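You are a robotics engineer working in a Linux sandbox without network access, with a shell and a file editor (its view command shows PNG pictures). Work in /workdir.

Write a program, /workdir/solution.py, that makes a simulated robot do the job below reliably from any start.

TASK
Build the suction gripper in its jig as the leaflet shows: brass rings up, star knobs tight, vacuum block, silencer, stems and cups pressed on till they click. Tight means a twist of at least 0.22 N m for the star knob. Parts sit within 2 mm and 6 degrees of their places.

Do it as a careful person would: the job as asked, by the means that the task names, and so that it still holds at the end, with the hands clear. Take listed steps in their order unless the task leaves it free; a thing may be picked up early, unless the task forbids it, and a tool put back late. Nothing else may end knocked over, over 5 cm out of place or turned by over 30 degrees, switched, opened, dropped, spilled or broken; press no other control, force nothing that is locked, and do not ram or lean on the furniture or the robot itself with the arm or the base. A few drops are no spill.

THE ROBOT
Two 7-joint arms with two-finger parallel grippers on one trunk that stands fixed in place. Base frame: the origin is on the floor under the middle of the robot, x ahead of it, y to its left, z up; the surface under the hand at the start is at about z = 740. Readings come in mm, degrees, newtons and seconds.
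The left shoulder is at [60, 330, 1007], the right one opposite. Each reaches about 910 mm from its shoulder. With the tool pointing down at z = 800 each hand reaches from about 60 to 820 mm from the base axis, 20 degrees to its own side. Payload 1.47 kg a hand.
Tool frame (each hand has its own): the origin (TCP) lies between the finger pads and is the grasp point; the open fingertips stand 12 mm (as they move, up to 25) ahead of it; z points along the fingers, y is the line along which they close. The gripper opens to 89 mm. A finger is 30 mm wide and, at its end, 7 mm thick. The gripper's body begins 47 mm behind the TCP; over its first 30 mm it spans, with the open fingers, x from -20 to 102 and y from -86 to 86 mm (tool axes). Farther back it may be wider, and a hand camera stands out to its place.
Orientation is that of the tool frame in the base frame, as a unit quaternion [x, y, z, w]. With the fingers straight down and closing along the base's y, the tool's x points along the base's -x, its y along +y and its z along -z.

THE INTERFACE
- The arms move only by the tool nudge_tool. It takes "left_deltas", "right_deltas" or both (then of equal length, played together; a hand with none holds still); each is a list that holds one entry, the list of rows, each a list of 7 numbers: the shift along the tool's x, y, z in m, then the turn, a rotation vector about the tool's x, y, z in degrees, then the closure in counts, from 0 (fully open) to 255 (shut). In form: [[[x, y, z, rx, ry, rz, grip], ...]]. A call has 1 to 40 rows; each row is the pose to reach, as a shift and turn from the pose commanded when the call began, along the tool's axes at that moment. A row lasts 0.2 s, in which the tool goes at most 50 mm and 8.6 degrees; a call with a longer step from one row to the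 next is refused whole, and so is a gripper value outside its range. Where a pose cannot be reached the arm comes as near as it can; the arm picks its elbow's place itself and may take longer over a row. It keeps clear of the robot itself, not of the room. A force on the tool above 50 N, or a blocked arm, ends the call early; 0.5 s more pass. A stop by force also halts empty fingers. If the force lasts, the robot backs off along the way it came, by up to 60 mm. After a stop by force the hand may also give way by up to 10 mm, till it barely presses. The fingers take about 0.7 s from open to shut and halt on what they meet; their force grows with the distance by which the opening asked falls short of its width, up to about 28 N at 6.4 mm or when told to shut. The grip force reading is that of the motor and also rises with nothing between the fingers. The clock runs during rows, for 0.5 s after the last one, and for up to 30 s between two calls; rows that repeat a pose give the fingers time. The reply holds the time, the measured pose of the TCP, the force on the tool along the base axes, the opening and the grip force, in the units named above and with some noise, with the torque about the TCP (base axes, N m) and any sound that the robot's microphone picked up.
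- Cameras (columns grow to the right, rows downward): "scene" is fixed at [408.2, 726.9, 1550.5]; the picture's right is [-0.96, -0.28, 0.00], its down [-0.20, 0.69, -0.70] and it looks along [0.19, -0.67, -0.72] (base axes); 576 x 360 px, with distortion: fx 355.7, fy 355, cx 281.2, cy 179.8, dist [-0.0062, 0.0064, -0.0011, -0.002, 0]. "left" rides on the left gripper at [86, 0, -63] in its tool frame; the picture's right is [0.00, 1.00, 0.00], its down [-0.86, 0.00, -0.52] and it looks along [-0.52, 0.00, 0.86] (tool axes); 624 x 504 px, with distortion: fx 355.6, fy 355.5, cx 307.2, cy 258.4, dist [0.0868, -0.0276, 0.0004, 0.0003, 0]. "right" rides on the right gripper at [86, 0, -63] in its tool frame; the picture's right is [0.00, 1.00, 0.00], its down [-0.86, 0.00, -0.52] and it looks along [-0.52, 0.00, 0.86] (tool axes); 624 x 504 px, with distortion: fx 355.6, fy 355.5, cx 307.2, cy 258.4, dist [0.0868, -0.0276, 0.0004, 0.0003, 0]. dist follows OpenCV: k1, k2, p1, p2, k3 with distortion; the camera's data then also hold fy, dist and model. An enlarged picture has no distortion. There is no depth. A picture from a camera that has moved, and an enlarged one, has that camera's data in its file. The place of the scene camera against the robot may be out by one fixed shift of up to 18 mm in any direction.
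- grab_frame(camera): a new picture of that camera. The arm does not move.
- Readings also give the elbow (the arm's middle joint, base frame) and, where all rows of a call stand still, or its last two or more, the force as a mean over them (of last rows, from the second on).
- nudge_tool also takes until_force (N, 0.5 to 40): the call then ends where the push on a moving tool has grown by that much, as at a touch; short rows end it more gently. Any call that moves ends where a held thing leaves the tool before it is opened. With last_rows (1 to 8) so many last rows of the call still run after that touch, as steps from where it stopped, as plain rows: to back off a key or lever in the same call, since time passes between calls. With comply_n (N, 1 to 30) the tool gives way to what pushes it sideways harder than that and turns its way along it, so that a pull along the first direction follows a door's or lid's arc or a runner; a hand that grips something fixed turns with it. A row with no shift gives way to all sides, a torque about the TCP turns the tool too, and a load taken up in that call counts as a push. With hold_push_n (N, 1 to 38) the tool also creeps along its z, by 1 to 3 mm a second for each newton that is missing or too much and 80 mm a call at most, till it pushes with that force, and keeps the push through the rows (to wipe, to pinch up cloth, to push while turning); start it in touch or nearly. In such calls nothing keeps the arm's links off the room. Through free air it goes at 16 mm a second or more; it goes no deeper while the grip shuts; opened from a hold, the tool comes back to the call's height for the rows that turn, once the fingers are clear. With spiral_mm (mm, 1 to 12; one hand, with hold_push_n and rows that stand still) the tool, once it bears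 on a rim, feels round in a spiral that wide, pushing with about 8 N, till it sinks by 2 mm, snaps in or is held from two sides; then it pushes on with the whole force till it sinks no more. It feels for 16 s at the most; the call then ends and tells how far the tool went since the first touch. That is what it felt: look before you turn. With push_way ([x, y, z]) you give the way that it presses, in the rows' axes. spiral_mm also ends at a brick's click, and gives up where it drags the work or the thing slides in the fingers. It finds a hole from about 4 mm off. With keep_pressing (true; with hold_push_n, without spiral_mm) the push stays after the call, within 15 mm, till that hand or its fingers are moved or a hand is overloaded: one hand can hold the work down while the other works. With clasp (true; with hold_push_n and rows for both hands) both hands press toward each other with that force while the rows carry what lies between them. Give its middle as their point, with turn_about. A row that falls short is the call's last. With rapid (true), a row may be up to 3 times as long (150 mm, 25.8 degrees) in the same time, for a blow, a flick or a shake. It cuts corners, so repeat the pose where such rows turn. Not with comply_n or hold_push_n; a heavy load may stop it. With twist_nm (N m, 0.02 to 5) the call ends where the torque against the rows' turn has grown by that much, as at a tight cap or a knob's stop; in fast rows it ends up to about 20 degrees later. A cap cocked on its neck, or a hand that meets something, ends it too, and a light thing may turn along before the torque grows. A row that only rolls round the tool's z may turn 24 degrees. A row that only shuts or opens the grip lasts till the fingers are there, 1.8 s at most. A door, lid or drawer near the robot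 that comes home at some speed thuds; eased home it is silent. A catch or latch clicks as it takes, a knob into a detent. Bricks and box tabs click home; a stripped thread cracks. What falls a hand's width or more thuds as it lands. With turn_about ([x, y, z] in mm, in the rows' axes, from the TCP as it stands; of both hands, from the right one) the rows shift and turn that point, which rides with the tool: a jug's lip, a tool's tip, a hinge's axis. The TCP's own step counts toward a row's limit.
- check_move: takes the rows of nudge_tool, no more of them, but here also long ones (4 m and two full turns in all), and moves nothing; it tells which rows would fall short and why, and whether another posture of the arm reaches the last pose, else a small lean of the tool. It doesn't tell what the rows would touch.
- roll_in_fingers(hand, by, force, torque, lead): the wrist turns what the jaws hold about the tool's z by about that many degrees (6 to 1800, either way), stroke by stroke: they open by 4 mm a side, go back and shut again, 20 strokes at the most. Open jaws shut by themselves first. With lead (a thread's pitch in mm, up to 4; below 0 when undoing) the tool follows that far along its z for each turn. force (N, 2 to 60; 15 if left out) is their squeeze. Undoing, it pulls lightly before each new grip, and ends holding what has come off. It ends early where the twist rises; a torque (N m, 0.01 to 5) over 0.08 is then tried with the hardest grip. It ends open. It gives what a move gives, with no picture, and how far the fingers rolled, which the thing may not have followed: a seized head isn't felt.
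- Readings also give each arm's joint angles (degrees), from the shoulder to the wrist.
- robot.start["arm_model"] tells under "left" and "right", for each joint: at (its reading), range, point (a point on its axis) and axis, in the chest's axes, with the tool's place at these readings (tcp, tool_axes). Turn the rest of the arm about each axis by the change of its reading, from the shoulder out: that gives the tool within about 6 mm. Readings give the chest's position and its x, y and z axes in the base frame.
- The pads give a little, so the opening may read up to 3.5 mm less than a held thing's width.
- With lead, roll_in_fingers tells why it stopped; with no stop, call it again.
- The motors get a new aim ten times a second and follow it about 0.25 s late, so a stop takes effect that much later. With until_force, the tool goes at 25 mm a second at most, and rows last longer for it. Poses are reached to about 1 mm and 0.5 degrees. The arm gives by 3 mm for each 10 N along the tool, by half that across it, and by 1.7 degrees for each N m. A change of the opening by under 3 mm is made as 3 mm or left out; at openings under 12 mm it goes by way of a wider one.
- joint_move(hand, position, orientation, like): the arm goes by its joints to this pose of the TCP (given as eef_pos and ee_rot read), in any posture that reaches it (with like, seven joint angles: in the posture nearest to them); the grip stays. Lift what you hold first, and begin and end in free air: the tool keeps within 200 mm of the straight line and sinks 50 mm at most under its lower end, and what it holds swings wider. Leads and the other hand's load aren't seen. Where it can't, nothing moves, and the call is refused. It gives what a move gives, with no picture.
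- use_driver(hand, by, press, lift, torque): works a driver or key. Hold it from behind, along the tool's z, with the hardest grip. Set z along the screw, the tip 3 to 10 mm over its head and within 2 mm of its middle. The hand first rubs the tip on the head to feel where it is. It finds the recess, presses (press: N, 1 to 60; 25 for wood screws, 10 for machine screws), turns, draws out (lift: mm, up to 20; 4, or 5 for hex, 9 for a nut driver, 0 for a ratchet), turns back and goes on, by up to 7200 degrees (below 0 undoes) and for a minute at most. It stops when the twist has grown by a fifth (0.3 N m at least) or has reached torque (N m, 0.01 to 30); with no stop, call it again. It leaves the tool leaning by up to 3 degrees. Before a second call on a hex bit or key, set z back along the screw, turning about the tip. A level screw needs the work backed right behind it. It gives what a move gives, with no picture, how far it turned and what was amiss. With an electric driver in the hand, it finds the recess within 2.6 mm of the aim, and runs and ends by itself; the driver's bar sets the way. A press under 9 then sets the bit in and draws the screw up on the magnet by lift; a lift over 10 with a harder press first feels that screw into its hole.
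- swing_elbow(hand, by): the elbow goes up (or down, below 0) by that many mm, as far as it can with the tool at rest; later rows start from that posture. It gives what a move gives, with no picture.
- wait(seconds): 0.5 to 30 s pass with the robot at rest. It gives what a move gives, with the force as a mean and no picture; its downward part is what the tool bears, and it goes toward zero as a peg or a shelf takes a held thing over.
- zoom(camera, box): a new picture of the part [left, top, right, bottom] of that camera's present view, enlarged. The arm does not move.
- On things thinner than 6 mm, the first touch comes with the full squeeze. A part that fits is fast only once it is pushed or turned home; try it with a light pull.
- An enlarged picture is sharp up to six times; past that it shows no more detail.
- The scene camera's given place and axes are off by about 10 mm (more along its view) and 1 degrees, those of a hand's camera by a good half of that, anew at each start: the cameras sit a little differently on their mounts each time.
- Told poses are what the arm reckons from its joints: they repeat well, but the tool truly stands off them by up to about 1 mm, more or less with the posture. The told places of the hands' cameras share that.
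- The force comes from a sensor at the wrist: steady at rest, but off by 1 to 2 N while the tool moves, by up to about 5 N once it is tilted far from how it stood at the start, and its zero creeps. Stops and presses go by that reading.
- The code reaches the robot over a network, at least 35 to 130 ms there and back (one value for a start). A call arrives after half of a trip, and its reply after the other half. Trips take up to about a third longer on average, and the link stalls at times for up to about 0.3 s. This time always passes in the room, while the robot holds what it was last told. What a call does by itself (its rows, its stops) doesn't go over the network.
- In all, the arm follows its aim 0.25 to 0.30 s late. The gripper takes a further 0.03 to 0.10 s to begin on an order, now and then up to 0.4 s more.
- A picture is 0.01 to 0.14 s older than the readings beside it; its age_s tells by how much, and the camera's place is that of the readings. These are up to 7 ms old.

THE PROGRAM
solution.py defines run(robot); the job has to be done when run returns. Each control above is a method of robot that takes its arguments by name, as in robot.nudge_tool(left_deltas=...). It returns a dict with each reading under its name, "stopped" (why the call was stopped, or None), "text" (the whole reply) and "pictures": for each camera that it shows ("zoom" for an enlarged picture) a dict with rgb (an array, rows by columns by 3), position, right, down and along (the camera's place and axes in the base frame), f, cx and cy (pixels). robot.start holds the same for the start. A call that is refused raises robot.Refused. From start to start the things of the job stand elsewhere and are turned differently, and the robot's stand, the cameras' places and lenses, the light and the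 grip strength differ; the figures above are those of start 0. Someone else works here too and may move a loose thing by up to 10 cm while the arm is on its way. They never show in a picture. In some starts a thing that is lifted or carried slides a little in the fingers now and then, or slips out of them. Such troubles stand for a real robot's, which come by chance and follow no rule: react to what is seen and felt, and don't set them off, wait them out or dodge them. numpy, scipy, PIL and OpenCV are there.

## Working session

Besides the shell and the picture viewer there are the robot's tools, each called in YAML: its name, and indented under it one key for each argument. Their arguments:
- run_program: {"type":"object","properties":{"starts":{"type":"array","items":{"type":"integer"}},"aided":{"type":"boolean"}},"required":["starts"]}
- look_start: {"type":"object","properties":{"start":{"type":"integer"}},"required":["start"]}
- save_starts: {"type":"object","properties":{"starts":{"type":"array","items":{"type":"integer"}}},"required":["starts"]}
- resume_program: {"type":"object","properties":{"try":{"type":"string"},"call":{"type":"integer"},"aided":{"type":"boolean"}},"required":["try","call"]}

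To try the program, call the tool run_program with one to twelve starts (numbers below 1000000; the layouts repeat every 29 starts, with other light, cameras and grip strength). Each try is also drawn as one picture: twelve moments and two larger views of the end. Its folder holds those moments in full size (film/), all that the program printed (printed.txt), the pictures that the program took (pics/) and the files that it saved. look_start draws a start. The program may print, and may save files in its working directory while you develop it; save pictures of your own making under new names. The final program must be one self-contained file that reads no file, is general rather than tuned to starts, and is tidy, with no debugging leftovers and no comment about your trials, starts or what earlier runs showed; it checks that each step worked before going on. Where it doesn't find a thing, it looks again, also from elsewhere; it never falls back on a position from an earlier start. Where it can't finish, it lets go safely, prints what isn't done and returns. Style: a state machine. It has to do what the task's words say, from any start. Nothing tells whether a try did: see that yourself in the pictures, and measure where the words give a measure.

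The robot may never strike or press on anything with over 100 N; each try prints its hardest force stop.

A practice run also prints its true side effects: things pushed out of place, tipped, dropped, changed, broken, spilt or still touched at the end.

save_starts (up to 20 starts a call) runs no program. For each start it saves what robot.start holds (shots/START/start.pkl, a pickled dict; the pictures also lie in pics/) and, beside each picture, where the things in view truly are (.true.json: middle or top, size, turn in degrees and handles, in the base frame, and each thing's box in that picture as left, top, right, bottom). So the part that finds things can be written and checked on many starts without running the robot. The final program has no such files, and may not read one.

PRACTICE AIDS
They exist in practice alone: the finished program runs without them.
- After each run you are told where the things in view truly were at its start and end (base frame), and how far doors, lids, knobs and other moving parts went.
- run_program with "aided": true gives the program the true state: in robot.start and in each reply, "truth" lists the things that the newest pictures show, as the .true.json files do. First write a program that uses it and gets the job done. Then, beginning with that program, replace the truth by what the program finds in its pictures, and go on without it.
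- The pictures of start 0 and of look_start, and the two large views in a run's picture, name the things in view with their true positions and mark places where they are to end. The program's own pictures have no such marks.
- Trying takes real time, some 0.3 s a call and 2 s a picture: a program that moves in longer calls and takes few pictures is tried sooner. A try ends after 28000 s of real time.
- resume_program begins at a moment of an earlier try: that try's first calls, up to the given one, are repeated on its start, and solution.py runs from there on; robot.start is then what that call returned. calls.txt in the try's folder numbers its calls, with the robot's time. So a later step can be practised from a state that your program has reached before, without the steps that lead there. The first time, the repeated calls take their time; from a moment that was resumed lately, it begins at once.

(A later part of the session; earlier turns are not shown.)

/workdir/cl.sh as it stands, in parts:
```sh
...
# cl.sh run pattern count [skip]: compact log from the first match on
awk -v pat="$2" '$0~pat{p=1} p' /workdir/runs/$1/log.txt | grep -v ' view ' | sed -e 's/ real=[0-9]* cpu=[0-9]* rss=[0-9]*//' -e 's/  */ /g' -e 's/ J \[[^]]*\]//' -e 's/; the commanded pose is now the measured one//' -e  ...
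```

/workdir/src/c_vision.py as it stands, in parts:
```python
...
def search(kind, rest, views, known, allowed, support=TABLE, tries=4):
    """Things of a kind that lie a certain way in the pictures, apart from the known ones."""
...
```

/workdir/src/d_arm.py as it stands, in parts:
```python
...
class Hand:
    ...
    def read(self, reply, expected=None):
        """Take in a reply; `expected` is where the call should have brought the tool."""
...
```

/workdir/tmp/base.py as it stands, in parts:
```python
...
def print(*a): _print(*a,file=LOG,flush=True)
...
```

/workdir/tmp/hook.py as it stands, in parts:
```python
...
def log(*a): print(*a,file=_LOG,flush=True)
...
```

run_program:
  starts: [4,5,7,19,0,2,3]
  aided: true

```text
start 4: the program ran to its end; ended at 1358 s after 682 calls; force stops 0; side effects: none; picture: runs/022_start4/film.png
truly, at the start (base frame, mm): main beam middle [329.0, 245.0, 769.0], turned -78.0 degrees; cross arm middle [464.0, 98.0, 746.0], turned -90.0 degrees; cross arm middle [609.0, 226.0, 746.0], turned 49.0 degrees; cup stem middle [557.0, -395.0, 749.0], turned 120.0 degrees; suction cup middle [300.0, 8.0, 751.0], turned 122.0 degrees; cup stem middle [309.0, -215.0, 749.0], turned -85.0 degrees; suction cup middle [337.0, -111.0, 751.0], turned 130.0 degrees; star knob middle [488.0, 234.0, 751.0], turned 120.0 degrees; cup stem middle [372.0, -439.0, 749.0], turned -150.0 degrees; suction cup middle [312.0, -490.0, 751.0], turned -146.0 degrees; cup stem middle [314.0, -316.0, 749.0], turned -110.0 degrees; suction cup middle [576.0, -505.0, 751.0], turned 25.0 degrees; star knob middle [567.0, -87.0, 751.0], turned -2.0 degrees; vacuum block middle [403.0, -290.0, 752.0], turned -85.0 degrees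; silencer middle [473.0, -458.0, 748.0], turned -54.0 degrees
truly, at the end (base frame, mm): main beam middle [470.0, -100.0, 783.0], turned -90.0 degrees; cross arm middle [469.0, -185.0, 796.0], turned 90.0 degrees; cross arm middle [471.0, -15.0, 796.0], turned -90.0 degrees; cup stem middle [401.0, -15.0, 815.0], turned 170.0 degrees; suction cup middle [541.0, -15.0, 842.0], turned 122.0 degrees; cup stem middle [541.0, -15.0, 815.0], turned 71.0 degrees; suction cup middle [539.0, -185.0, 842.0], turned 130.0 degrees; star knob middle [471.0, -15.0, 813.0], turned 72.0 degrees; cup stem middle [539.0, -185.0, 815.0], turned -87.0 degrees; suction cup middle [399.0, -184.0, 842.0], turned -147.0 degrees; cup stem middle [399.0, -184.0, 815.0], turned -77.0 degrees; suction cup middle [401.0, -15.0, 842.0], turned 26.0 degrees; star knob middle [470.0, -185.0, 813.0], turned -49.0 degrees; vacuum block middle [470.0, -100.0, 802.0], turned -90.0 degrees; silencer middle [470.0, -100.0, 823.0], turned 165.0 degrees
The suction gripper is built.

start 5: the program ran to its end; ended at 1248 s after 645 calls; force stops 0; side effects: none; picture: runs/022_start5/film.png
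truly, at the start (base frame, mm): main beam middle [367.0, 403.0, 769.0], turned -80.0 degrees; cross arm middle [695.0, 229.0, 746.0], turned 154.0 degrees; cross arm middle [497.0, 366.0, 746.0], turned 124.0 degrees; cup stem middle [452.0, -372.0, 749.0], turned -125.0 degrees; suction cup middle [537.0, -282.0, 751.0], turned -103.0 degrees; cup stem middle [545.0, -199.0, 749.0], turned -69.0 degrees; suction cup middle [705.0, -173.0, 751.0], turned 48.0 degrees; star knob middle [391.0, 186.0, 751.0], turned -136.0 degrees; cup stem middle [679.0, -46.0, 749.0], turned -73.0 degrees; suction cup middle [712.0, 48.0, 751.0], turned -64.0 degrees; cup stem middle [393.0, -5.0, 749.0], turned -153.0 degrees; suction cup middle [428.0, -91.0, 751.0], turned 28.0 degrees; star knob middle [464.0, 525.0, 751.0], turned -172.0 degrees; vacuum block middle [685.0, -275.0, 752.0], turned -17.0 degrees; silencer middle [516.0, -349.0, 748.0], turned -30.0 degrees
truly, at the end (base frame, mm): main beam middle [570.0, 50.0, 783.0], turned 89.0 degrees; cross arm middle [569.0, -35.0, 796.0], turned 90.0 degrees; cross arm middle [571.0, 135.0, 796.0], turned 90.0 degrees; cup stem middle [501.0, 135.0, 815.0], turned 150.0 degrees; suction cup middle [501.0, 135.0, 842.0], turned -102.0 degrees; cup stem middle [499.0, -35.0, 815.0], turned 135.0 degrees; suction cup middle [499.0, -35.0, 842.0], turned 53.0 degrees; star knob middle [569.0, -35.0, 813.0], turned -163.0 degrees; cup stem middle [639.0, -35.0, 815.0], turned -164.0 degrees; suction cup middle [639.0, -35.0, 842.0], turned -64.0 degrees; cup stem middle [641.0, 135.0, 815.0], turned 101.0 degrees; suction cup middle [641.0, 135.0, 842.0], turned 28.0 degrees; star knob middle [571.0, 135.0, 813.0],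 turned 69.0 degrees; vacuum block middle [570.0, 50.0, 802.0], turned 89.0 degrees; silencer middle [570.0, 50.0, 823.0], turned 166.0 degrees
The suction gripper is built.

start 7: the program ran to its end; ended at 1369 s after 652 calls; force stops 0; side effects: none; picture: runs/022_start7/film.png
truly, at the start (base frame, mm): main beam middle [477.0, 467.0, 769.0], turned 39.0 degrees; cross arm middle [407.0, 80.0, 746.0], turned 163.0 degrees; cross arm middle [762.0, 310.0, 746.0], turned -5.0 degrees; cup stem middle [422.0, -165.0, 749.0], turned -163.0 degrees; suction cup middle [494.0, -181.0, 751.0], turned -88.0 degrees; cup stem middle [563.0, -426.0, 749.0], turned -59.0 degrees; suction cup middle [702.0, -235.0, 751.0], turned -88.0 degrees; star knob middle [680.0, 136.0, 751.0], turned 158.0 degrees; cup stem middle [654.0, -49.0, 749.0], turned -29.0 degrees; suction cup middle [729.0, -90.0, 751.0], turned -14.0 degrees; cup stem middle [364.0, -242.0, 749.0], turned 180.0 degrees; suction cup middle [370.0, -135.0, 751.0], turned 21.0 degrees; star knob middle [506.0, 191.0, 751.0], turned 26.0 degrees; vacuum block middle [434.0, -61.0, 752.0], turned 64.0 degrees; silencer middle [559.0, -297.0, 748.0], turned -46.0 degrees
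truly, at the end (base frame, mm): main beam middle [570.0, 0.0, 783.0], turned 89.0 degrees; cross arm middle [569.0, -85.0, 796.0], turned 90.0 degrees; cross arm middle [571.0, 85.0, 796.0], turned 90.0 degrees; cup stem middle [641.0, 84.0, 815.0], turned -86.0 degrees; suction cup middle [641.0, 84.0, 842.0], turned -91.0 degrees; cup stem middle [499.0, -85.0, 815.0], turned 131.0 degrees; suction cup middle [501.0, 85.0, 842.0], turned -88.0 degrees; star knob middle [569.0, -85.0, 813.0], turned 133.0 degrees; cup stem middle [501.0, 85.0, 815.0], turned -146.0 degrees; suction cup middle [639.0, -85.0, 842.0], turned -14.0 degrees; cup stem middle [639.0, -85.0, 815.0], turned -116.0 degrees; suction cup middle [499.0, -85.0, 842.0], turned 19.0 degrees; star knob middle [571.0, 85.0, 813.0], turned -6.0 degrees; vacuum block middle [570.0, 0.0, 802.0], turned -91.0 degrees; silencer middle [570.0, 0.0, 823.0], turned 164.0 degrees
The suction gripper is built.

start 19: the program ran to its end; ended at 1284 s after 642 calls; force stops 0; side effects: none; picture: runs/022_start19/film.png
truly, at the start (base frame, mm): main beam middle [443.0, 153.0, 769.0], turned -94.0 degrees; cross arm middle [646.0, 122.0, 746.0], turned 95.0 degrees; cross arm middle [614.0, 219.0, 746.0], turned -64.0 degrees; cup stem middle [747.0, -379.0, 749.0], turned 46.0 degrees; suction cup middle [437.0, -262.0, 751.0], turned 100.0 degrees; cup stem middle [491.0, -148.0, 751.0], turned -177.0 degrees; suction cup middle [419.0, -15.0, 751.0], turned 170.0 degrees; star knob middle [373.0, 281.0, 751.0], turned -132.0 degrees; cup stem middle [502.0, -285.0, 749.0], turned 166.0 degrees; suction cup middle [708.0, -27.0, 751.0], turned -57.0 degrees; cup stem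 middle [417.0, -157.0, 749.0], turned -126.0 degrees; suction cup middle [657.0, -219.0, 751.0], turned -8.0 degrees; star knob middle [633.0, 373.0, 751.0], turned 162.0 degrees; vacuum block middle [543.0, -456.0, 752.0], turned -38.0 degrees; silencer middle [455.0, -338.0, 748.0], turned 115.0 degrees
truly, at the end (base frame, mm): main beam middle [570.0, -50.0, 783.0], turned -90.0 degrees; cross arm middle [569.0, -135.0, 796.0], turned -90.0 degrees; cross arm middle [570.0, 35.0, 796.0], turned 89.0 degrees; cup stem middle [500.0, 36.0, 815.0], turned 146.0 degrees; suction cup middle [499.0, -135.0, 842.0], turned 100.0 degrees; cup stem middle [640.0, 34.0, 815.0], turned 86.0 degrees; suction cup middle [500.0, 36.0, 842.0], turned 169.0 degrees; star knob middle [570.0, -135.0, 813.0], turned -168.0 degrees; cup stem middle [499.0, -135.0, 815.0], turned -88.0 degrees; suction cup middle [640.0, 34.0, 842.0], turned -57.0 degrees; cup stem middle [639.0, -135.0, 815.0], turned -103.0 degrees; suction cup middle [639.0, -135.0, 842.0], turned -9.0 degrees; star knob middle [571.0, 35.0, 813.0], turned 132.0 degrees; vacuum block middle [570.0, -50.0, 802.0], turned 90.0 degrees; silencer middle [570.0, -50.0, 823.0], turned 166.0 degrees
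The suction gripper is built.

start 0: the program ran to its end; ended at 1280 s after 632 calls; force stops 0; side effects: none; picture: runs/022_start0/film.png
truly, at the start (base frame, mm): main beam middle [543.0, 333.0, 769.0], turned 84.0 degrees; cross arm middle [714.0, 187.0, 746.0], turned -131.0 degrees; cross arm middle [847.0, 394.0, 746.0], turned 155.0 degrees; cup stem middle [740.0, -317.0, 749.0], turned -76.0 degrees; suction cup middle [783.0, -76.0, 751.0], turned -116.0 degrees; cup stem middle [473.0, -315.0, 749.0], turned 98.0 degrees; suction cup middle [727.0, -400.0, 751.0], turned -54.0 degrees; star knob middle [460.0, 64.0, 751.0], turned -134.0 degrees; cup stem middle [770.0, -160.0, 749.0], turned -64.0 degrees; suction cup middle [529.0, -65.0, 751.0], turned -42.0 degrees; cup stem middle [449.0, -69.0, 749.0], turned 150.0 degrees; suction cup middle [478.0, -179.0, 751.0], turned 17.0 degrees; star knob middle [708.0, -40.0, 751.0], turned -77.0 degrees; vacuum block middle [631.0, -492.0, 752.0], turned 147.0 degrees; silencer middle [832.0, -247.0, 748.0], turned -33.0 degrees
truly, at the end (base frame, mm): main beam middle [620.0, 0.0, 783.0], turned 90.0 degrees; cross arm middle [620.0, -85.0, 796.0], turned -90.0 degrees; cross arm middle [620.0, 85.0, 796.0], turned 90.0 degrees; cup stem middle [550.0, -85.0, 815.0], turned 124.0 degrees; suction cup middle [550.0, 85.0, 842.0], turned -116.0 degrees; cup stem middle [690.0, 85.0, 815.0], turned 168.0 degrees; suction cup middle [550.0, -85.0, 842.0], turned -24.0 degrees; star knob middle [620.0, -85.0, 813.0], turned -166.0 degrees; cup stem middle [550.0, 85.0, 815.0], turned -118.0 degrees; suction cup middle [690.0, -85.0, 842.0], turned -41.0 degrees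; cup stem middle [690.0, -85.0, 815.0], turned -116.0 degrees; suction cup middle [690.0, 85.0, 842.0], turned 1.0 degrees; star knob middle [621.0, 85.0, 813.0], turned -112.0 degrees; vacuum block middle [620.0, 0.0, 802.0], turned -90.0 degrees; silencer middle [620.0, 0.0, 823.0], turned 178.0 degrees
The suction gripper is built.

start 2: the program ran to its end; ended at 1201 s after 579 calls; force stops 0; side effects: none; picture: runs/022_start2/film.png
truly, at the start (base frame, mm): main beam middle [287.0, 124.0, 769.0], turned -102.0 degrees; cross arm middle [583.0, 82.0, 746.0], turned 175.0 degrees; cross arm middle [441.0, 339.0, 746.0], turned 5.0 degrees; cup stem middle [420.0, -364.0, 749.0], turned -159.0 degrees; suction cup middle [597.0, -176.0, 751.0], turned -100.0 degrees; cup stem middle [352.0, -256.0, 749.0], turned 147.0 degrees; suction cup middle [345.0, -348.0, 751.0], turned -62.0 degrees; star knob middle [577.0, 435.0, 751.0], turned 1.0 degrees; cup stem middle [273.0, -248.0, 749.0], turned -117.0 degrees; suction cup middle [593.0, -364.0, 751.0], turned 151.0 degrees; cup stem middle [493.0, -201.0, 749.0], turned 143.0 degrees; suction cup middle [307.0, -141.0, 751.0], turned 146.0 degrees; star knob middle [372.0, 361.0, 751.0], turned -175.0 degrees; vacuum block middle [325.0, -66.0, 752.0], turned 20.0 degrees; silencer middle [414.0, -430.0, 748.0], turned -117.0 degrees
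truly, at the end (base frame, mm): main beam middle [470.0, -50.0, 783.0], turned 90.0 degrees; cross arm middle [470.0, -135.0, 796.0], turned -90.0 degrees; cross arm middle [470.0, 35.0, 796.0], turned 90.0 degrees; cup stem middle [400.0, 36.0, 815.0], turned 135.0 degrees; suction cup middle [540.0, -135.0, 842.0], turned -102.0 degrees; cup stem middle [540.0, -135.0, 815.0], turned -101.0 degrees; suction cup middle [400.0, -134.0, 842.0], turned -63.0 degrees; star knob middle [470.0, 35.0, 813.0], turned -45.0 degrees; cup stem middle [540.0, 35.0, 815.0], turned 59.0 degrees; suction cup middle [400.0, 36.0, 842.0], turned 150.0 degrees; cup stem middle [400.0, -134.0, 815.0], turned 130.0 degrees; suction cup middle [540.0, 35.0, 842.0], turned 146.0 degrees; star knob middle [470.0, -135.0, 813.0], turned 132.0 degrees; vacuum block middle [470.0, -50.0, 802.0], turned 90.0 degrees; silencer middle [470.0, -50.0, 823.0], turned 180.0 degrees
The suction gripper is built.

start 3: the program ran to its end; ended at 1336 s after 646 calls; force stops 0; side effects: none; picture: runs/022_start3/film.png
truly, at the start (base frame, mm): main beam middle [438.0, -61.0, 769.0], turned -106.0 degrees; cross arm middle [530.0, -34.0, 746.0], turned 171.0 degrees; cross arm middle [724.0, 300.0, 746.0], turned -145.0 degrees; cup stem middle [584.0, -354.0, 749.0], turned -98.0 degrees; suction cup middle [497.0, -431.0, 751.0], turned 79.0 degrees; cup stem middle [765.0, -100.0, 749.0], turned -18.0 degrees; suction cup middle [536.0, -257.0, 751.0], turned -121.0 degrees; star knob middle [764.0, 22.0, 751.0], turned -32.0 degrees; cup stem middle [462.0, -256.0, 749.0], turned -143.0 degrees; suction cup middle [435.0, -329.0, 751.0], turned -72.0 degrees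; cup stem middle [506.0, -333.0, 749.0], turned -117.0 degrees; suction cup middle [751.0, -194.0, 751.0], turned 146.0 degrees; star knob middle [520.0, 337.0, 751.0], turned -105.0 degrees; vacuum block middle [611.0, -544.0, 752.0], turned 92.0 degrees; silencer middle [705.0, -385.0, 748.0], turned 34.0 degrees
truly, at the end (base frame, mm): main beam middle [620.0, -100.0, 783.0], turned -91.0 degrees; cross arm middle [619.0, -185.0, 796.0], turned 90.0 degrees; cross arm middle [621.0, -15.0, 796.0], turned -90.0 degrees; cup stem middle [549.0, -185.0, 815.0], turned 131.0 degrees; suction cup middle [551.0, -15.0, 842.0], turned 79.0 degrees; cup stem middle [551.0, -15.0, 815.0], turned 111.0 degrees; suction cup middle [691.0, -15.0, 842.0], turned -2.0 degrees; star knob middle [621.0, -15.0, 813.0], turned -166.0 degrees; cup stem middle [691.0, -15.0, 815.0], turned 99.0 degrees; suction cup middle [549.0, -185.0, 842.0], turned -73.0 degrees; cup stem middle [689.0, -185.0, 815.0], turned -106.0 degrees; suction cup middle [689.0, -185.0, 842.0], turned 145.0 degrees; star knob middle [619.0, -185.0, 813.0], turned -3.0 degrees; vacuum block middle [620.0, -100.0, 802.0], turned -91.0 degrees; silencer middle [620.0, -100.0, 823.0], turned 145.0 degrees
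The suction gripper is built.
```

View /workdir/runs/022_start3/film.png

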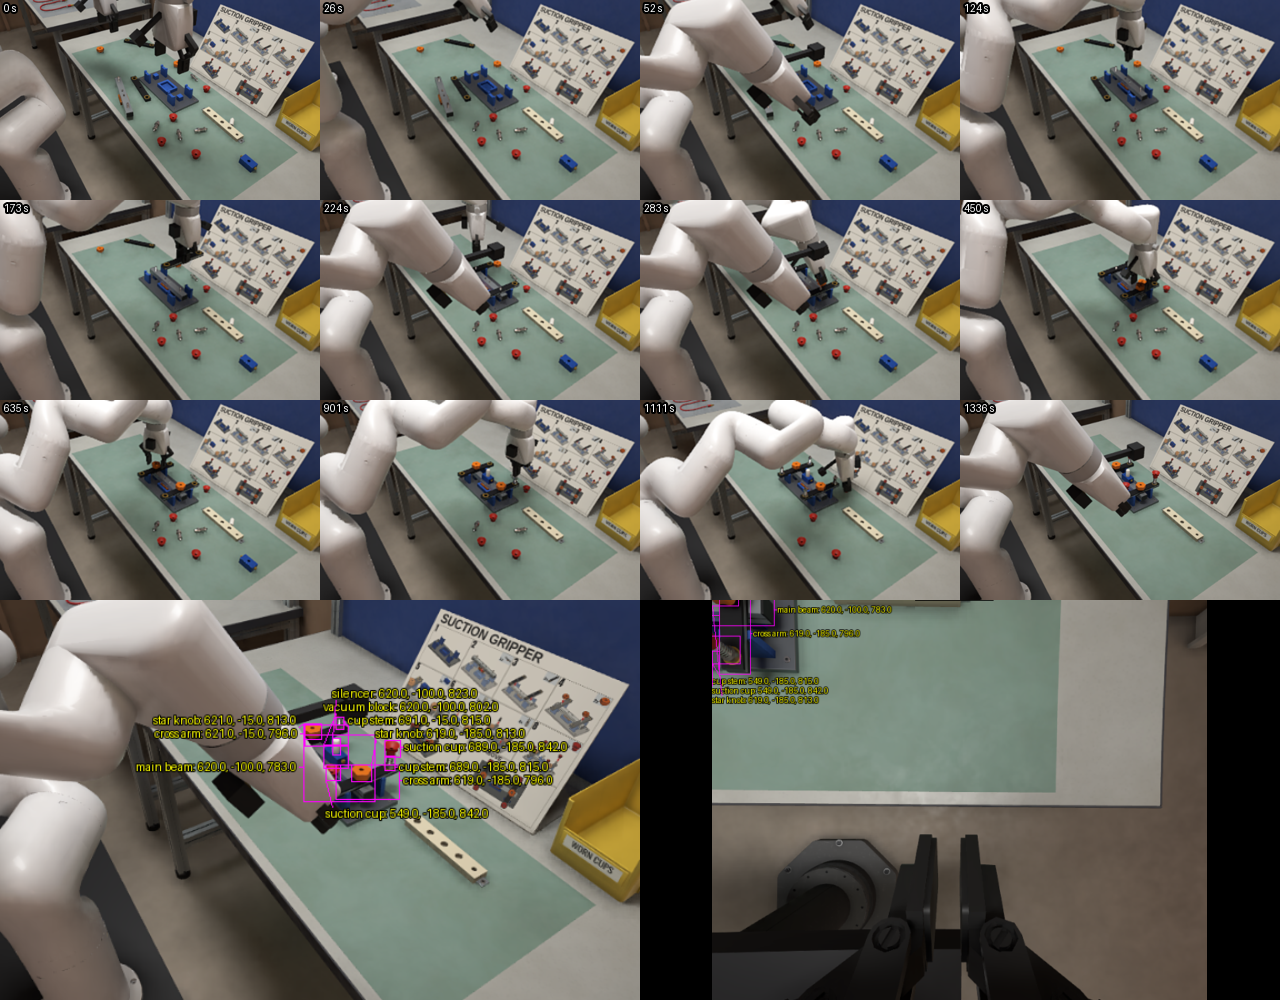

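```bash
cd /workdir; cat > dg.sh <<'E'
#!/bin/bash
# dg.sh runprefix : one-screen digest of each start
for d in /workdir/runs/$1*; do python3 - $d <<'P'
import sys,re
L=open(sys.argv[1]+'/log.txt').read().split('\n'); ev=[]; sink=[]; bear=[]; roll=0; last=''
for l in L:
    if l.startswith('STATE'): last=l; c=re.search(r'call (\d+)',l).group(1)
    if l.startswith('STATE pick'):
        k=' '.join(l.split()[8:10]).replace(' r','').replace(' l','').split()[-1]
        if 'SPOT' in l: ev.append(f'T:{k}@{c}')
        if 'least -1.5' in l: ev.append(f'tight:{k}@{c}')
    if l.startswith('SETBACK'): ev.append(f'[{k if "k" in dir() else ""}@{c} {l[8:].split(chr(39))[1][:44] if chr(39) in l else l[:60]}]')
    if l.startswith(('CRASH','CAPPED')): ev.append(l[:200])
    if 'REFUSED' in l: ev.append(f'ref@{c}')
    if 'GONE' in l: ev.append(f'gone@{c}')
    if l.startswith('STATE search') and c!='42': ev.append(f'S@{c}')
    if l.startswith('  FOUND {') and not l.startswith('  FOUND {}'): ev.append(re.search(r'\{.*\}',l).group(0))
    if l.startswith('  SINK'): sink.append(re.search(r'h (\S+)',l).group(1) if 'True' in l else 'X')
    if l.startswith('  BEAR'): bear.append(('s' if 'limit 8' in l else '')+l.split()[4]+('' if 'True' in l else '!'))
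    if 'thud' in l or 'crack' in l: ev.append('heard:'+('thud' if 'thud' in l else 'crack'))
print(sys.argv[1].split('/')[-1],last[:70]); print('   ev',' '.join(ev)); print('   h',' '.join(sink),'| N',' '.join(bear))
P
done
E
chmod +x dg.sh; ./dg.sh 022
```

```text
022_start0 STATE finish t=1275.3 call 631 real=1928 cpu=226 rss=373 
   ev T:knob@68 [knob@68 the fingers did not close on the part as the] S@78 ref@91 ref@249 T:stem@410 ref@434
   h X -0.3 -1.0 -0.3 -0.3 0.5 X 0.1 -0.7 -0.6 -0.8 -1.4 -0.4 -0.8 -0.2 -0.6 -0.2 | N 15 15 19 24 26 19 21 20 26 18
022_start19 STATE finish t=1280.2 call 641 real=1911 cpu=203 rss=378 
   ev {'cup stem': 1} T:stem@72 ref@310 ref@355 ref@437
   h X -0.3 -1.0 -0.7 0.3 0.3 X 0.2 X X X X X X 1.1 -0.2 -1.0 -1.1 -0.7 -0.1 0.7 0.1 0.6 | N 20 14 19 16 19 20 31 26 26 25
022_start2 STATE finish t=1197.7 call 578 real=1798 cpu=193 rss=387 
   ev T:stem@64 ref@228
   h 0.1 -0.8 -1.4 -0.4 -0.4 -0.1 0.8 -0.7 -0.8 -0.4 -0.7 0.3 0.3 -0.3 -0.1 | N 14 19 13 18 28 12 20 18 26 28
022_start3 STATE finish t=1331.8 call 645 real=1966 cpu=269 rss=388 
   ev {'main beam': 1} [arm@70 the fingers did not close on the part as the] S@79 [knob@133 a part slipped out of the fingers] S@136 tight:knob@174 T:silencer@252 ref@316
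   h -0.2 0.0 -0.4 0.2 0.4 X -0.8 -1.0 -1.2 -0.0 -0.7 -1.1 -0.6 0.7 -0.0 0.6 | N 21 19 20 12 20 22 28 18 s2! 30 30
022_start4 STATE finish t=1354.7 call 681 real=2038 cpu=223 rss=378 
   ev [knob@105 the fingers did not close on the part as the] S@115 ref@235 ref@338 [stem@375 a part slipped out of the fingers] S@386 T:stem@431
   h -0.1 -1.1 -1.0 -0.0 -0.1 0.6 X X X X X X X 1.4 -0.4 -0.5 -0.6 -0.4 -0.1 0.7 X 0.4 X X X X X X 0.7 | N 29 17 18 21 25 24 27 27 23 34
022_start5 STATE finish t=1244.4 call 644 real=1865 cpu=203 rss=392 
   ev T:stem@62 heard:thud [knob@159 a part slipped out of the fingers] S@162 ref@273
   h -0.4 -0.0 0.1 0.2 0.5 X X X X X X -0.1 X 0.8 -0.9 -0.7 -1.6 -1.2 -0.2 -0.0 -0.1 -0.2 | N 30 18 19 13 14 20 28 23 24 17
022_start7 STATE finish t=1365.0 call 651 real=2001 cpu=241 rss=388 
   ev T:stem@62 [arm@85 a part slipped out of the fingers] S@88 ref@252 ref@395 T:stem@427
   h -0.4 0.3 -0.4 -0.2 0.4 0.1 X X X X X 0.2 -0.9 -0.9 -1.2 -0.1 -1.0 0.6 -0.3 0.3 | N 23 22 17 16 17 15 30 23 s4! 22 21
```

```bash
cd /workdir && for s in 19 4 5 7 0 3; do echo "== $s"; awk '/STATE pick.* silencer.*seat/{p=1} /STATE inspect/{if(p)exit} p' runs/022_start$s/log.txt | grep -E "STATE pick|HELD|DRIFT|SINK|TOUCH|zoom" | sed -e 's/ real=[0-9]* cpu=[0-9]* rss=[0-9]*//' -e 's/  */ /g' -e 's/ J \[[^]]*\]//' -e 's/ stopped in row.*//' | grep -v "SINK.*False" | cut -c1-190; done
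```

```text
== 19
STATE pick t=711.3 call 243 silencer r at [ 455. -339. 748.] q 0.74 tilt 0 w 16/28 sw 0 cost 0.3 least 1.0 -> seat [570. -51. 806.] tilt 90 op 28 sw 20 cost 0.2
 view 80 right zoom
 view 82 right zoom
 HELD silencer shift [ 0.3 0.7 -0.7] turn [-0. 0.9 -0.6] q 0.93 truth d [0.5 1.4 0.6] tilt 0
 DRIFT [-0.02, -0.67, -1.39, -0.21, 0.2, -0.21] q 1.00 beam [-0.8 0. 0. 0. -0. 0.1]
 737.0 #258 r sinks_in [553.5 -46.4 844.7] err [0.2 0.3 8.7] F [ 0.1 -0.2 1.2] op 16.0
 view 84 right zoom
 HELD silencer shift [ 0.3 -0. -0.3] turn [0. 0.1 0. ] q 0.91 truth d [0.6 1.6 0.4] tilt 1
 DRIFT [0.03, -0.47, -1.48, -0.2, 0.17, -0.11] q 0.73 beam [-0.9 -0.1 0. 0. -0. -0. ]
 742.9 #264 r sinks_in [553.7 -46.2 843.8] err [0. 0.6 8.2] F [0.2 0.1 1.1] op 16.0
 746.4 #267 r sinks_in [554.3 -47.1 845.4] err [-0.9 -0.3 9.8] F [-0.1 -0.1 1.4] op 16.0
 749.8 #270 r sinks_in [555.2 -45.5 846.2] err [ 0.4 0.2 10.6] F [0.4 0.2 1.7] op 16.0
 753.3 #273 r sinks_in [554.1 -45.4 844.8] err [ 0.4 -0.1 9.2] F [ 0.1 -0.2 1.7] op 16.0
 756.8 #276 r sinks_in [553. -45.6 844. ] err [0.4 0.1 8.4] F [ 0.2 -0.3 1.4] op 16.0
 761.1 #279 r sinks_in [552.5 -46.4 838.2] err [0.3 0.4 2.6] F [0.8 0. 2.4] op 16.0
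 SINK silencer True h 1.1 [0.3 0.4]
== 4
STATE pick t=678.1 call 227 silencer r at [ 473. -458. 748.] q 0.70 tilt 0 w 16/28 sw 0 cost 0.3 least 1.0 -> seat [ 470. -101. 806.] tilt 90 op 28 sw 40 cost 0.7
 view 76 right zoom
 view 78 right zoom
 HELD silencer shift [ 1. 0.5 -0.7] turn [ 0. 0.3 -0.1] q 0.88 truth d [0.2 0.8 0.1] tilt 0
 DRIFT [0.09, 0.19, -0.85, 0.04, 0.07, 0.04] q 0.47 beam [-0.8 0.3 0. 0. -0. 0.1]
 708.4 #244 r sinks_in [454. -95.5 844.1] err [-0.1 0.4 8.7] F [ 2.3 -0.3 0.7] op 16.0
 view 80 right zoom
 HELD silencer shift [ 0.4 0. -0.3] turn [ 0. 0.2 -0. ] q 0.90 truth d [ 0.6 1.2 -0.3] tilt 1
 DRIFT [-0.04, 0.13, -0.8, 0.03, 0.08, 0.01] q 0.53 beam [-0.8 0.3 0. 0. -0. 0.1]
 714.4 #250 r sinks_in [453.7 -96. 843.6] err [-0.5 0.1 8.4] F [ 2.4 -0.4 1.2] op 16.0
 717.8 #253 r sinks_in [456.2 -96.8 845.7] err [ 0.5 -0.7 10.5] F [ 2.8 -0.6 1.6] op 16.0
 721.3 #256 r sinks_in [455.7 -94.9 845.7] err [ 0.4 0.1 10.5] F [ 2. -0.9 1.4] op 16.0
 724.8 #259 r sinks_in [453.9 -95.4 843.7] err [-0.3 -0.8 8.5] F [ 2.2 -0.7 0.9] op 16.0
 728.3 #262 r sinks_in [453.1 -94.3 844.7] err [-0. 0.7 9.5] F [ 2.2 -0.4 1.3] op 16.0
 731.9 #265 r sinks_in [453. -96.4 844.1] err [ 0.3 -0.3 8.9] F [ 2.4 -0.7 0.8] op 16.0
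 735.9 #268 r sinks_in [453.2 -96. 838.1] err [0.1 1.1 2.9] F [3.4 1. 0.4] op 16.0
 SINK silencer True h 1.4 [0.1 1.1]
== 5
STATE pick t=697.8 call 265 silencer r at [ 517. -349. 748.] q 0.67 tilt 0 w 16/28 sw 0 cost 0.3 least 1.0 -> seat [570. 51. 806.] tilt 90 op 28 sw 0 cost 0.0
 view 80 right zoom
 view 82 right zoom
 HELD silencer shift [-0.1 0. -0.7] turn [-0. 1. -0.1] q 0.91 truth d [ 0.8 -0.1 0.6] tilt 0
 DRIFT [-0.16, -0.05, -0.96, 0.06, -0.05, 0.22] q 0.00 beam [-0. 0.1 0. 0. -0. -0.2]
 725.9 #282 r sinks_in [552.3 55.1 843.9] err [-0.2 0.1 7.6] F [ 0.1 -0.3 0.7] op 16.0
 view 84 right zoom
 HELD silencer shift [ 0.3 -0.1 -0.1] turn [-0. 0.1 0. ] q 0.87 truth d [ 0.8 -1.3 0.6] tilt 1
 DRIFT [-0.21, 0.12, -1.27, 0.01, -0.06, 0.17] q 0.00 beam [-0.1 0.1 0. 0. -0. -0.2]
 732.1 #288 r sinks_in [552.7 55.7 838. ] err [0. 0.6 2.3] F [-0.1 -0.5 1.7] op 16.0
 SINK silencer True h 0.8 [0. 0.6]
== 7
STATE pick t=729.5 call 244 silencer r at [ 558. -299. 748.] q 0.71 tilt 0 w 16/28 sw 0 cost 0.3 least 1.0 -> seat [570. -1. 806.] tilt 90 op 28 sw 20 cost 0.2
 view 80 right zoom
 view 82 right zoom
 HELD silencer shift [ 0.4 0.2 -0.8] turn [ 0. 0.1 -0.2] q 0.92 truth d [0.9 0.4 0.1] tilt 0
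 DRIFT [-0.88, 0.42, 0.46, 0.36, 0.29, -0.11] q 0.00 beam [ 0.3 -0.2 0. 0. -0. 0.2]
 759.8 #262 r sinks_in [552.5 4.4 845. ] err [-0.8 0.6 8.1] F [0.4 0.3 0.1] op 16.0
 view 84 right zoom
 HELD silencer shift [ 0.2 0.1 -0. ] turn [ 0. 0.4 -0.1] q 0.91 truth d [ 0.7 0.4 -1.2] tilt 1
 DRIFT [-0.71, 0.7, 0.43, 0.29, 0.25, -0.15] q 0.00 beam [ 0.3 -0.2 0. 0. -0. 0.2]
 766.0 #268 r sinks_in [553.3 4. 845.1] err [-0.4 -0.2 8.2] F [0.3 0.3 0.1] op 16.0
 769.8 #271 r sinks_in [555.9 4.7 847.1] err [ 0.7 0.5 10.2] F [0.5 0.3 0.6] op 16.0
 773.5 #274 r sinks_in [553.8 4.9 845.6] err [-0.9 -0.3 8.7] F [0.2 0.1 0.6] op 16.0
 777.3 #277 r sinks_in [554.5 5.7 846.4] err [0.8 0. 9.5] F [ 0.6 -0.1 0.6] op 16.0
 781.8 #280 r sinks_in [552.6 4.8 838.6] err [-0. -0.4 1.7] F [0.6 0. 1.4] op 16.0
 SINK silencer True h 0.2 [-0. -0.4]
== 0
STATE pick t=693.0 call 240 silencer r at [ 833. -248. 748.] q 0.56 tilt 45 w 16/22 sw 0 cost 5.3 least 1.0 -> seat [620. -1. 806.] tilt 45 op 28 sw 0 cost 1.3
 view 80 right zoom
 view 82 right zoom
 HELD silencer shift [ 0.5 0.2 -0.9] turn [0.1 2.7 0.1] q 1.00 truth d [-0.1 0.8 0.8] tilt 1
 DRIFT [-1.48, 0.62, 0.02, 0.07, 0.39, 0.16] q 0.71 beam [-0.2 0.2 0. 0. -0. 0.1]
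 SINK silencer True h -0.7 [0.5 0.4]
== 3
STATE pick t=792.2 call 267 silencer r at [482. -88. 748.] q 0.00 tilt 0 w 16/28 sw 0 cost 0.3 least 1.0 -> seat [ 620. -102. 806.] tilt 90 op 28 sw 20 cost 0.2
 view 90 right zoom
 view 92 right zoom
 HELD silencer shift [ 0.2 -0.1 -0.7] turn [-0. 0.4 -0. ] q 0.92 truth d [ 1.1 -0.1 0.4] tilt 0
 DRIFT [-2.1, 1.19, 0.2, 0.2, 0.2, -0.02] q 0.67 beam [ 0.6 -0.2 0. 0. 0. -0.1]
 SINK silencer True h -1.0 [0.1 0.3]
```

```bash
cd /workdir && f(){ awk -v a="$2" -v b="$3" '{for(i=1;i<=NF;i++) if($i~/^#[0-9]+$/) n=substr($i,2)+0} n>=a&&n<=b' runs/$1/log.txt | grep -E "${4:-.}" | sed -e 's/ real=[0-9]* cpu=[0-9]* rss=[0-9]*//' -e 's/  */ /g' -e 's/ J \[[^]]*\]//' -e 's/; the commanded pose is now the measured one//' -e 's/ stopped in row [0-9]* ([a-z]* hand)//' | cut -c1-${W:-200}; }; declare -f f > tmp/f.sh; f 022_start4 540 650 "STATE pick|HELD|DRIFT|SINK.*True|TOUCH|zoom|MISFIT"; for s in 0 19; do f 022_start$s 42 70 "STATE pick|HELD|DRIFT|SINK|TOUCH|MISFIT"; done
```

```text
 SINK suction cup True h 0.7 [ 0.7 -0.4]
 view 137 left zoom
 DRIFT [-0.12, 0.64, -0.07, -0.3, 0.07, 0.17] q 0.86 beam [-0.8 0.1 0. 0. -0. -0.3]
 MISFIT suction cup [0.4 1.5 0. 0. ]
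 1178.1 #551 l press [542. -15.2 880.4] err [ 0.5 -0.1 6.7] F [-0.2 -0.1 1.1] op 10.0: TOUCH
 view 139 left zoom
 DRIFT [-0.19, 0.56, -0.28, -0.2, 0.04, 0.32] q 0.82 beam [-0.9 0.2 0. 0. -0. -0.2]
 MISFIT suction cup [0.2 0. 0. 0. ]
STATE pick t=1201.2 call 570 suction cup r at [ 313. -491. 751.] q 0.76 tilt 0 w 30/42 sw 40 cost 0.4 least 1.0 -> seat [ 399. -186. 832.] tilt 0 op 42 sw 0 cost 0.0
 view 141 right zoom
 view 143 right zoom
 HELD suction cup shift [ 0.6 0.4 -0.8] turn [-0.1 -0.5 0.1] q 0.66 truth d [-1.2 1.2 -1. ] tilt 0
 DRIFT [0.06, -0.09, 0.16, -0.23, 0.29, 0.14] q 0.87 beam [-0.8 0.2 0. 0. -0. -0.2]
 1225.4 #585 r sinks_in [ 400.6 -185.4 872.1] err [ 0.6 -0.1 5.8] F [-0.2 -0.9 -1. ] op 29.2: TOUCH
 view 145 right zoom
 HELD suction cup shift [ 0.3 0. -0.3] turn [0. 0. 0.] q 0.92 truth d [-0.9 1.2 -1.3] tilt 1
 DRIFT [0.08, 0.06, -0.08, -0.21, 0.3, 0.21] q 0.85 beam [-0.8 0.2 0. 0. -0. -0.2]
 1232.3 #591 r sinks_in [ 400.1 -185.2 867.7] err [0.1 0.1 1.9] F [ 0.2 -0.8 0.4] op 29.2: TOUCH
 SINK suction cup True h 0.4 [0.1 0.1]
 view 147 right zoom
 DRIFT [0.14, 0.05, -0.33, -0.26, 0.38, 0.12] q 0.94 beam [-0.9 0.2 0. 0. -0. -0.2]
 MISFIT suction cup [0.4 1.5 0. 0. ]
 1242.4 #599 r press [ 400.1 -185.6 879.3] err [ 0. -0.2 4.5] F [-0.3 -0.5 -0.1] op 10.0: TOUCH
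 view 149 right zoom
 DRIFT [-0.14, -0.03, 0.08, -0.3, 0.5, 0.18] q 0.89 beam [-0.9 0.2 0. 0. -0. -0.1]
 MISFIT suction cup [ 0.2 -0. 0. 0. ]
STATE pick t=1258.2 call 613 suction cup r at [ 576. -506. 751.] q 0.73 tilt 0 w 30/42 sw 0 cost 0.0 least 1.0 -> seat [401. -16. 832.] tilt 0 op 42 sw 0 cost 0.0
 view 151 right zoom
 view 153 right zoom
 HELD suction cup shift [1. 0.3 5.1] turn [ 0.1 0.3 -0. ] q 0.95 truth d [ 0.1 0.8 -1. ] tilt 0
 DRIFT [0.47, 0.26, 0.21, -0.06, 0.25, 0.01] q 0.71 beam [-0.7 -0.1 0. 0. -0. -0. ]
 view 155 right zoom
 HELD suction cup shift [ 0.1 0. -0.1] turn [-0.1 0.1 -0. ] q 0.96 truth d [ 0.2 0.1 -2. ] tilt 0
 DRIFT [0.23, 0.04, 0.27, -0.11, 0.24, -0.1] q 0.82 beam [-0.6 -0.3 0. 0. -0. 0. ]
 1290.7 #631 r sinks_in [402.8 -15.1 879.9] err [-0.3 0.2 7.9] F [-0.6 -1. -1. ] op 29.2: TOUCH
 view 157 right zoom
 HELD suction cup shift [-0. 0. 0.2] turn [ 0. -0. -0.] q 0.93 truth d [-0.2 0.4 -1.1] tilt 0
 DRIFT [0.44, 0.03, 0.16, -0.13, 0.15, -0.46] q 0.86 beam [-0.6 -0.3 0. 0. -0. 0. ]
 1297.2 #637 r sinks_in [403.3 -14.7 879.6] err [-0.4 0.2 7.6] F [-0.2 -0.9 -1.1] op 29.2: TOUCH
 1300.7 #640 r sinks_in [405.6 -15.3 881.5] err [ 0.4 -0.4 9.5] F [-0.4 -1. -0.5] op 29.2: TOUCH
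 1303.9 #643 r sinks_in [405. -13.1 881.5] err [0.2 0.7 9.5] F [-0.1 -1.1 -1. ] op 29.2: TOUCH
 1307.3 #646 r sinks_in [403.5 -13.2 881.7] err [-0.2 0.2 9.7] F [-0.2 -1. -0.3] op 29.2: TOUCH
 1310.9 #649 r sinks_in [402.7 -14.3 879.3] err [ 0.1 -0.5 7.3] F [-0.3 -1.3 -1.2] op 29.2: TOUCH
 HELD main beam shift [0.2 0.5 0.1] turn [-0.1 0. 0.1] q 0.94 truth d [-1.1 -0.1 0.2] tilt 0
 DRIFT [0.76, 0.36, 0.41, -0.38, -0.3, 0.12] q 1.00 beam 
 100.0 #56 l sinks_in [621. 0.1 807.2] err [ 0.3 -0.1 11.4] F [ 0. 0.1 -2.6] op 24.8: TOUCH
 SINK main beam False [ 0.3 -0.3]
 HELD main beam shift [-0. -0. 0.] turn [-0. -0. -0.] q 0.92 truth d [-1.3 -0.2 0.4] tilt 0
 DRIFT [0.62, 0.42, 0.39, -0.37, -0.3, 0.12] q 0.99 beam 
 SINK main beam True h -0.3 [-0.1 -0.3]
 DRIFT [0.45, -0.11, -0.54, 0.11, 0.0, 0.03] q 0.94 beam 
 MISFIT main beam [0.5 0. 0. 0.1]
STATE pick t=113.3 call 68 star knob r at [709. -41. 751.] q 0.90 tilt 10 w 38/50 sw 0 cost 0.5 least 1.0 -> SPOT [ 572. -218. 740.] tilt 10 op 50 sw 0 cost 1.9
STATE pick t=86.0 call 46 main beam l at [444. 152. 769.] q 0.74 tilt 0 w 25/37 sw 0 cost 0.0 least 1.0 -> seat [570. -51. 754.] tilt 0 op 37 sw 0 cost 0.1
 HELD main beam shift [-0.2 0. -0.5] turn [ 0.1 0.1 -0.1] q 0.94 truth d [-0.6 1.1 -0.4] tilt 0
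 DRIFT [0.67, -0.9, 0.59, -0.08, -0.14, 0.14] q 0.97 beam 
 118.2 #60 l sinks_in [571.2 -51.5 806.2] err [ 0.5 0. 11.3] F [-0.1 -0.1 -2.3] op 24.9: TOUCH
 SINK main beam False [-0.6 0.5]
 HELD main beam shift [-0. -0. 0.] turn [-0. -0. -0.] q 0.93 truth d [-0.4 1.6 -0. ] tilt 0
 DRIFT [0.41, -0.71, 0.79, -0.07, -0.15, 0.13] q 0.97 beam 
 SINK main beam True h -0.3 [-0.2 0.3]
 DRIFT [-0.1, 0.35, 0.02, 0.01, 0.05, 0.05] q 0.91 beam 
 MISFIT main beam [0.6 0. 0. 0. ]
STATE pick t=132.4 call 72 cup stem r at [ 491. -149. 750.] q 0.87 tilt 10 w 18/30 sw 20 cost 1.0 least 1.0 -> SPOT [398. 82. 750.] tilt 7 op 30 sw 0 cost 2.0
```

```bash
cd /workdir && . tmp/f.sh; f 022_start0 68 86 "STATE|CONFIRM|pick|move_f|SETB|FOUND"; echo; f 022_start4 105 122 "STATE|CONFIRM|pick|move_f|SETB|FOUND"; echo; f 022_start3 42 88 "STATE|CONFIRM|pick|move_f|SETB|FOUND"; grep -h REFUSED runs/022*/log.txt | cut -c1-220 | sort | uniq -c | sort -rn | head -20
```

```text
 124.9 #71 r move_fingers [693.8 -40.7 843. ] err [ 0.3 -0.4 0. ] F [ 0.1 0.1 -0.2] op 50.2 
 CONFIRM star knob q 0.97 moved 1.3 truth d [-0.8 -0.2 0.3] tilt 0 | suction cup q 0.82 moved 0.7 truth d [-0.8 0.3 0. ] tilt 0
 127.1 #74 r pick [699.6 -39.8 805.9] err [-0.3 -0.3 0.3] F [-0.3 0.2 -0.3] op 50.2 
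 129.3 #75 r pick [705.6 -39.2 774.2] err [0.2 0.5 0.1] F [-0.1 0.1 -0.1] op 50.2 
 130.7 #76 r move_fingers [705.8 -39.6 774.3] err [ 0.3 -0. 0.2] F [-0.3 0.2 -0.3] op 0.0 
SETBACK Setback('the fingers did not close on the part as they should')
STATE recover t=130.7 call 76 Setback('the fingers did not close on the part as they should')
 131.8 #77 r move_fingers [705.8 -39.6 774.3] err [ 0.2 -0. 0.1] F [-0.3 0.1 -0.2] op 11.9 
STATE search t=133.4 call 78 
 CONFIRM suction cup q 0.67 moved 1.5 truth d [0.8 0.1 0. ] tilt 0 | cup stem q 0.70 moved 0.4 truth d [0.5 0.2 0.5] tilt 92
 FOUND {} beam:0.96 jig:0.91 knob:0.80 lock:0.81 cup:0.80 cup:0.76 cup:0.74 cup:0.67 arm:0.96 arm:0.87 stem:0.74 stem:0.70 stem:0.71 stem:0.61 ncer:0.56 knob:1.00 rack:4.82 bin:1.44 flet:2.70
STATE choose t=138.4 call 82 
STATE pick t=138.4 call 82 cross arm l at [716. 185. 746.] q 0.87 tilt 10 w 25/37 sw 0 cost 0.5 least 1.0 -> seat [620. -86. 790.] tilt 10 op 37 sw 0 cost 0.9
 158.2 #85 l move_fingers [703.6 195.6 838. ] err [ 0.2 -0.1 0. ] F [ 0.4 -0.3 0.3] op 37.0 
 CONFIRM cross arm q 0.99 moved 1.3 truth d [-1.2 0.5 -0.1] tilt 0

 194.6 #108 r move_fingers [567.9 -88.6 841.7] err [ 0.3 -0.6 0. ] F [-0.4 -0.5 0.3] op 50.0 
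 CONFIRM star knob q 0.98 moved 0.7 truth d [-1.2 0.9 0.3] tilt 0
 196.4 #111 r pick [568. -87.3 804.2] err [-0.2 0.6 0.4] F [-0.3 -0.4 0.4] op 50.0 
 198.7 #112 r pick [568.3 -88.3 771.3] err [ 0.1 -0.4 -0.5] F [-0.3 -0.7 0.4] op 50.0 
 200.1 #113 r move_fingers [568.3 -88.3 771.4] err [ 0. -0.3 -0.3] F [-0.5 -0.6 0.5] op 0.0 
SETBACK Setback('the fingers did not close on the part as they should')
STATE recover t=200.1 call 113 Setback('the fingers did not close on the part as they should')
 201.3 #114 r move_fingers [568.3 -88.3 771.4] err [ 0. -0.2 -0.2] F [-0.5 -0.8 0.4] op 12.1 
STATE search t=203.0 call 115 
 CONFIRM 
 FOUND {} arm:0.93 arm:0.88 beam:0.96 jig:0.61 knob:0.91 lock:0.88 cup:0.76 cup:0.76 cup:0.73 cup:0.73 stem:0.71 stem:0.69 stem:0.64 stem:0.61 ncer:0.70 knob:0.95 rack:4.68 bin:1.33 flet:2.43
STATE choose t=204.9 call 119 
STATE pick t=204.9 call 119 star knob r at [ 630. -166. 751.] q 0.95 tilt 0 w 38/50 sw 0 cost 0.0 least 1.0 -> seat [ 470. -185. 809.] tilt 0 op 50 sw 0 cost 0.0
 217.7 #121 r move_fingers [ 630.1 -166.4 841.7] err [ 0.3 -0.3 -0.1] F [-0.4 -0.4 0.3] op 50.0 
 CONFIRM star knob q 0.90 moved 0.9 truth d [-0. 1.5 0.3] tilt 0

 CONFIRM suction cup q 0.68 moved 0.6 truth d [-0.8 1. 0. ] tilt 0 | cross arm q 0.86 moved 0.8 truth d [-0.5 1.6 -0. ] tilt 0 | cup stem q 0.75 moved 0.5 truth d [-0.1 1.1 0.5] tilt 92
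 FOUND {} jig:0.73 knob:0.85 knob:0.83 lock:0.88 cup:0.82 cup:0.81 cup:0.77 cup:0.68 arm:0.86 arm:0.71 stem:0.75 stem:0.75 stem:0.73 stem:0.72 ncer:0.71 beam:0.79 rack:4.09 bin:1.23 flet:2.60
STATE choose t=90.3 call 46 
STATE pick t=90.3 call 46 main beam r at [438. -62. 769.] q 0.79 tilt 0 w 25/37 sw 0 cost 0.0 least 1.0 -> seat [ 620. -101. 754.] tilt 0 op 37 sw 0 cost 0.1
 101.5 #49 r move_fingers [438. -62.4 851.9] err [ 0.1 -0.3 0.2] F [-0.1 -0.8 0. ] op 36.7 
 CONFIRM cross arm q 0.99 moved 0.3 truth d [-0.6 1.3 0. ] tilt 0 | main beam q 0.98 moved 0.2 truth d [-0. 0.9 0.4] tilt 0
 103.5 #52 r pick [438.6 -61.8 813.3] err [ 0.5 0.2 -0.4] F [ 0.2 -0.5 0.2] op 36.7 
 105.7 #53 r pick [438.5 -62.1 781.3] err [ 0.4 -0.1 -0.4] F [-0.4 -0.7 0. ] op 36.7 
 106.9 #54 r move_fingers [438.6 -62.1 781.4] err [ 0.4 -0.1 -0.2] F [ 0.3 -0.2 0.1] op 24.9 
 108.5 #55 r pick [438.9 -62.1 836.6] err [ 0.6 -0.1 0.1] F [ 0. -0.9 -3.1] op 24.9 
STATE insert t=108.5 call 55 
 119.1 #65 r move_fingers [ 620. -100.9 799.1] err [-0.1 0.3 -0.1] F [-0.2 -0.7 0.4] op 36.3 
STATE inspect t=120.5 call 66 
 124.3 #68 r move_fingers [ 619.9 -100.8 910.4] err [-0.4 0. -0. ] F [-0.2 -0.6 0.3] op 0.0 
STATE choose t=124.3 call 70 
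STATE pick t=124.3 call 70 cross arm r at [531. -35. 746.] q 0.99 tilt 10 w 25/37 sw 0 cost 1.3 least 1.0 -> seat [ 621. -186. 790.] tilt 10 op 37 sw 0 cost 0.5
 136.4 #72 r move_fingers [526. -69.6 838.1] err [ 0.8 -0.5 0.2] F [-0.3 -0.3 0.4] op 36.7 
 CONFIRM cross arm q 1.00 moved 0.7 truth d [ 0.1 1.5 -0.1] tilt 0
 138.2 #75 r pick [525.6 -62.7 800.4] err [-0.1 0. -0.1] F [ 0.1 -0.4 0.4] op 36.7 
 140.4 #76 r pick [527.3 -56.6 769.2] err [0.7 0.6 0.2] F [-0.1 -0.4 0.5] op 36.7 
 141.8 #77 r move_fingers [526.9 -56.9 769.1] err [0.2 0.2 0.1] F [ 0. -0.3 0.2] op 0.0 
SETBACK Setback('the fingers did not close on the part as they should')
STATE recover t=141.8 call 77 Setback('the fingers did not close on the part as they should')
 143.0 #78 r move_fingers [526.9 -56.9 769.1] err [0.1 0.1 0.1] F [-0.2 -0.2 0.2] op 12.1 
STATE search t=144.6 call 79 
 CONFIRM 
 FOUND {} beam:0.97 jig:0.73 knob:0.85 knob:0.83 lock:0.88 cup:0.82 cup:0.81 cup:0.77 cup:0.68 arm:0.71 stem:0.75 stem:0.75 stem:0.73 stem:0.72 ncer:0.71 arm:0.86 rack:4.09 bin:1.23 flet:2.60
STATE choose t=146.9 call 83 
STATE pick t=146.9 call 83 cross arm r at [485. 5. 746.] q 0.86 tilt 0 w 25/37 sw 0 cost 0.0 least 1.0 -> seat [ 621. -186. 790.] tilt 0 op 37 sw 0 cost 1.0
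 162.7 #85 r move_fingers [485.5 4.6 836.8] err [ 0.3 -0. 0.1] F [-0.4 -0.7 -0.1] op 36.7 
 CONFIRM cross arm q 1.00 moved 0.3 truth d [-0.1 1.6 -0.2] tilt 0
 164.4 #88 r pick [484.9 3.8 798.8] err [-0.2 -0.6 -0. ] F [-0.1 -0.6 0. ] op 36.7 
     13     REFUSED joint_move it found no way there; nothing moved
```

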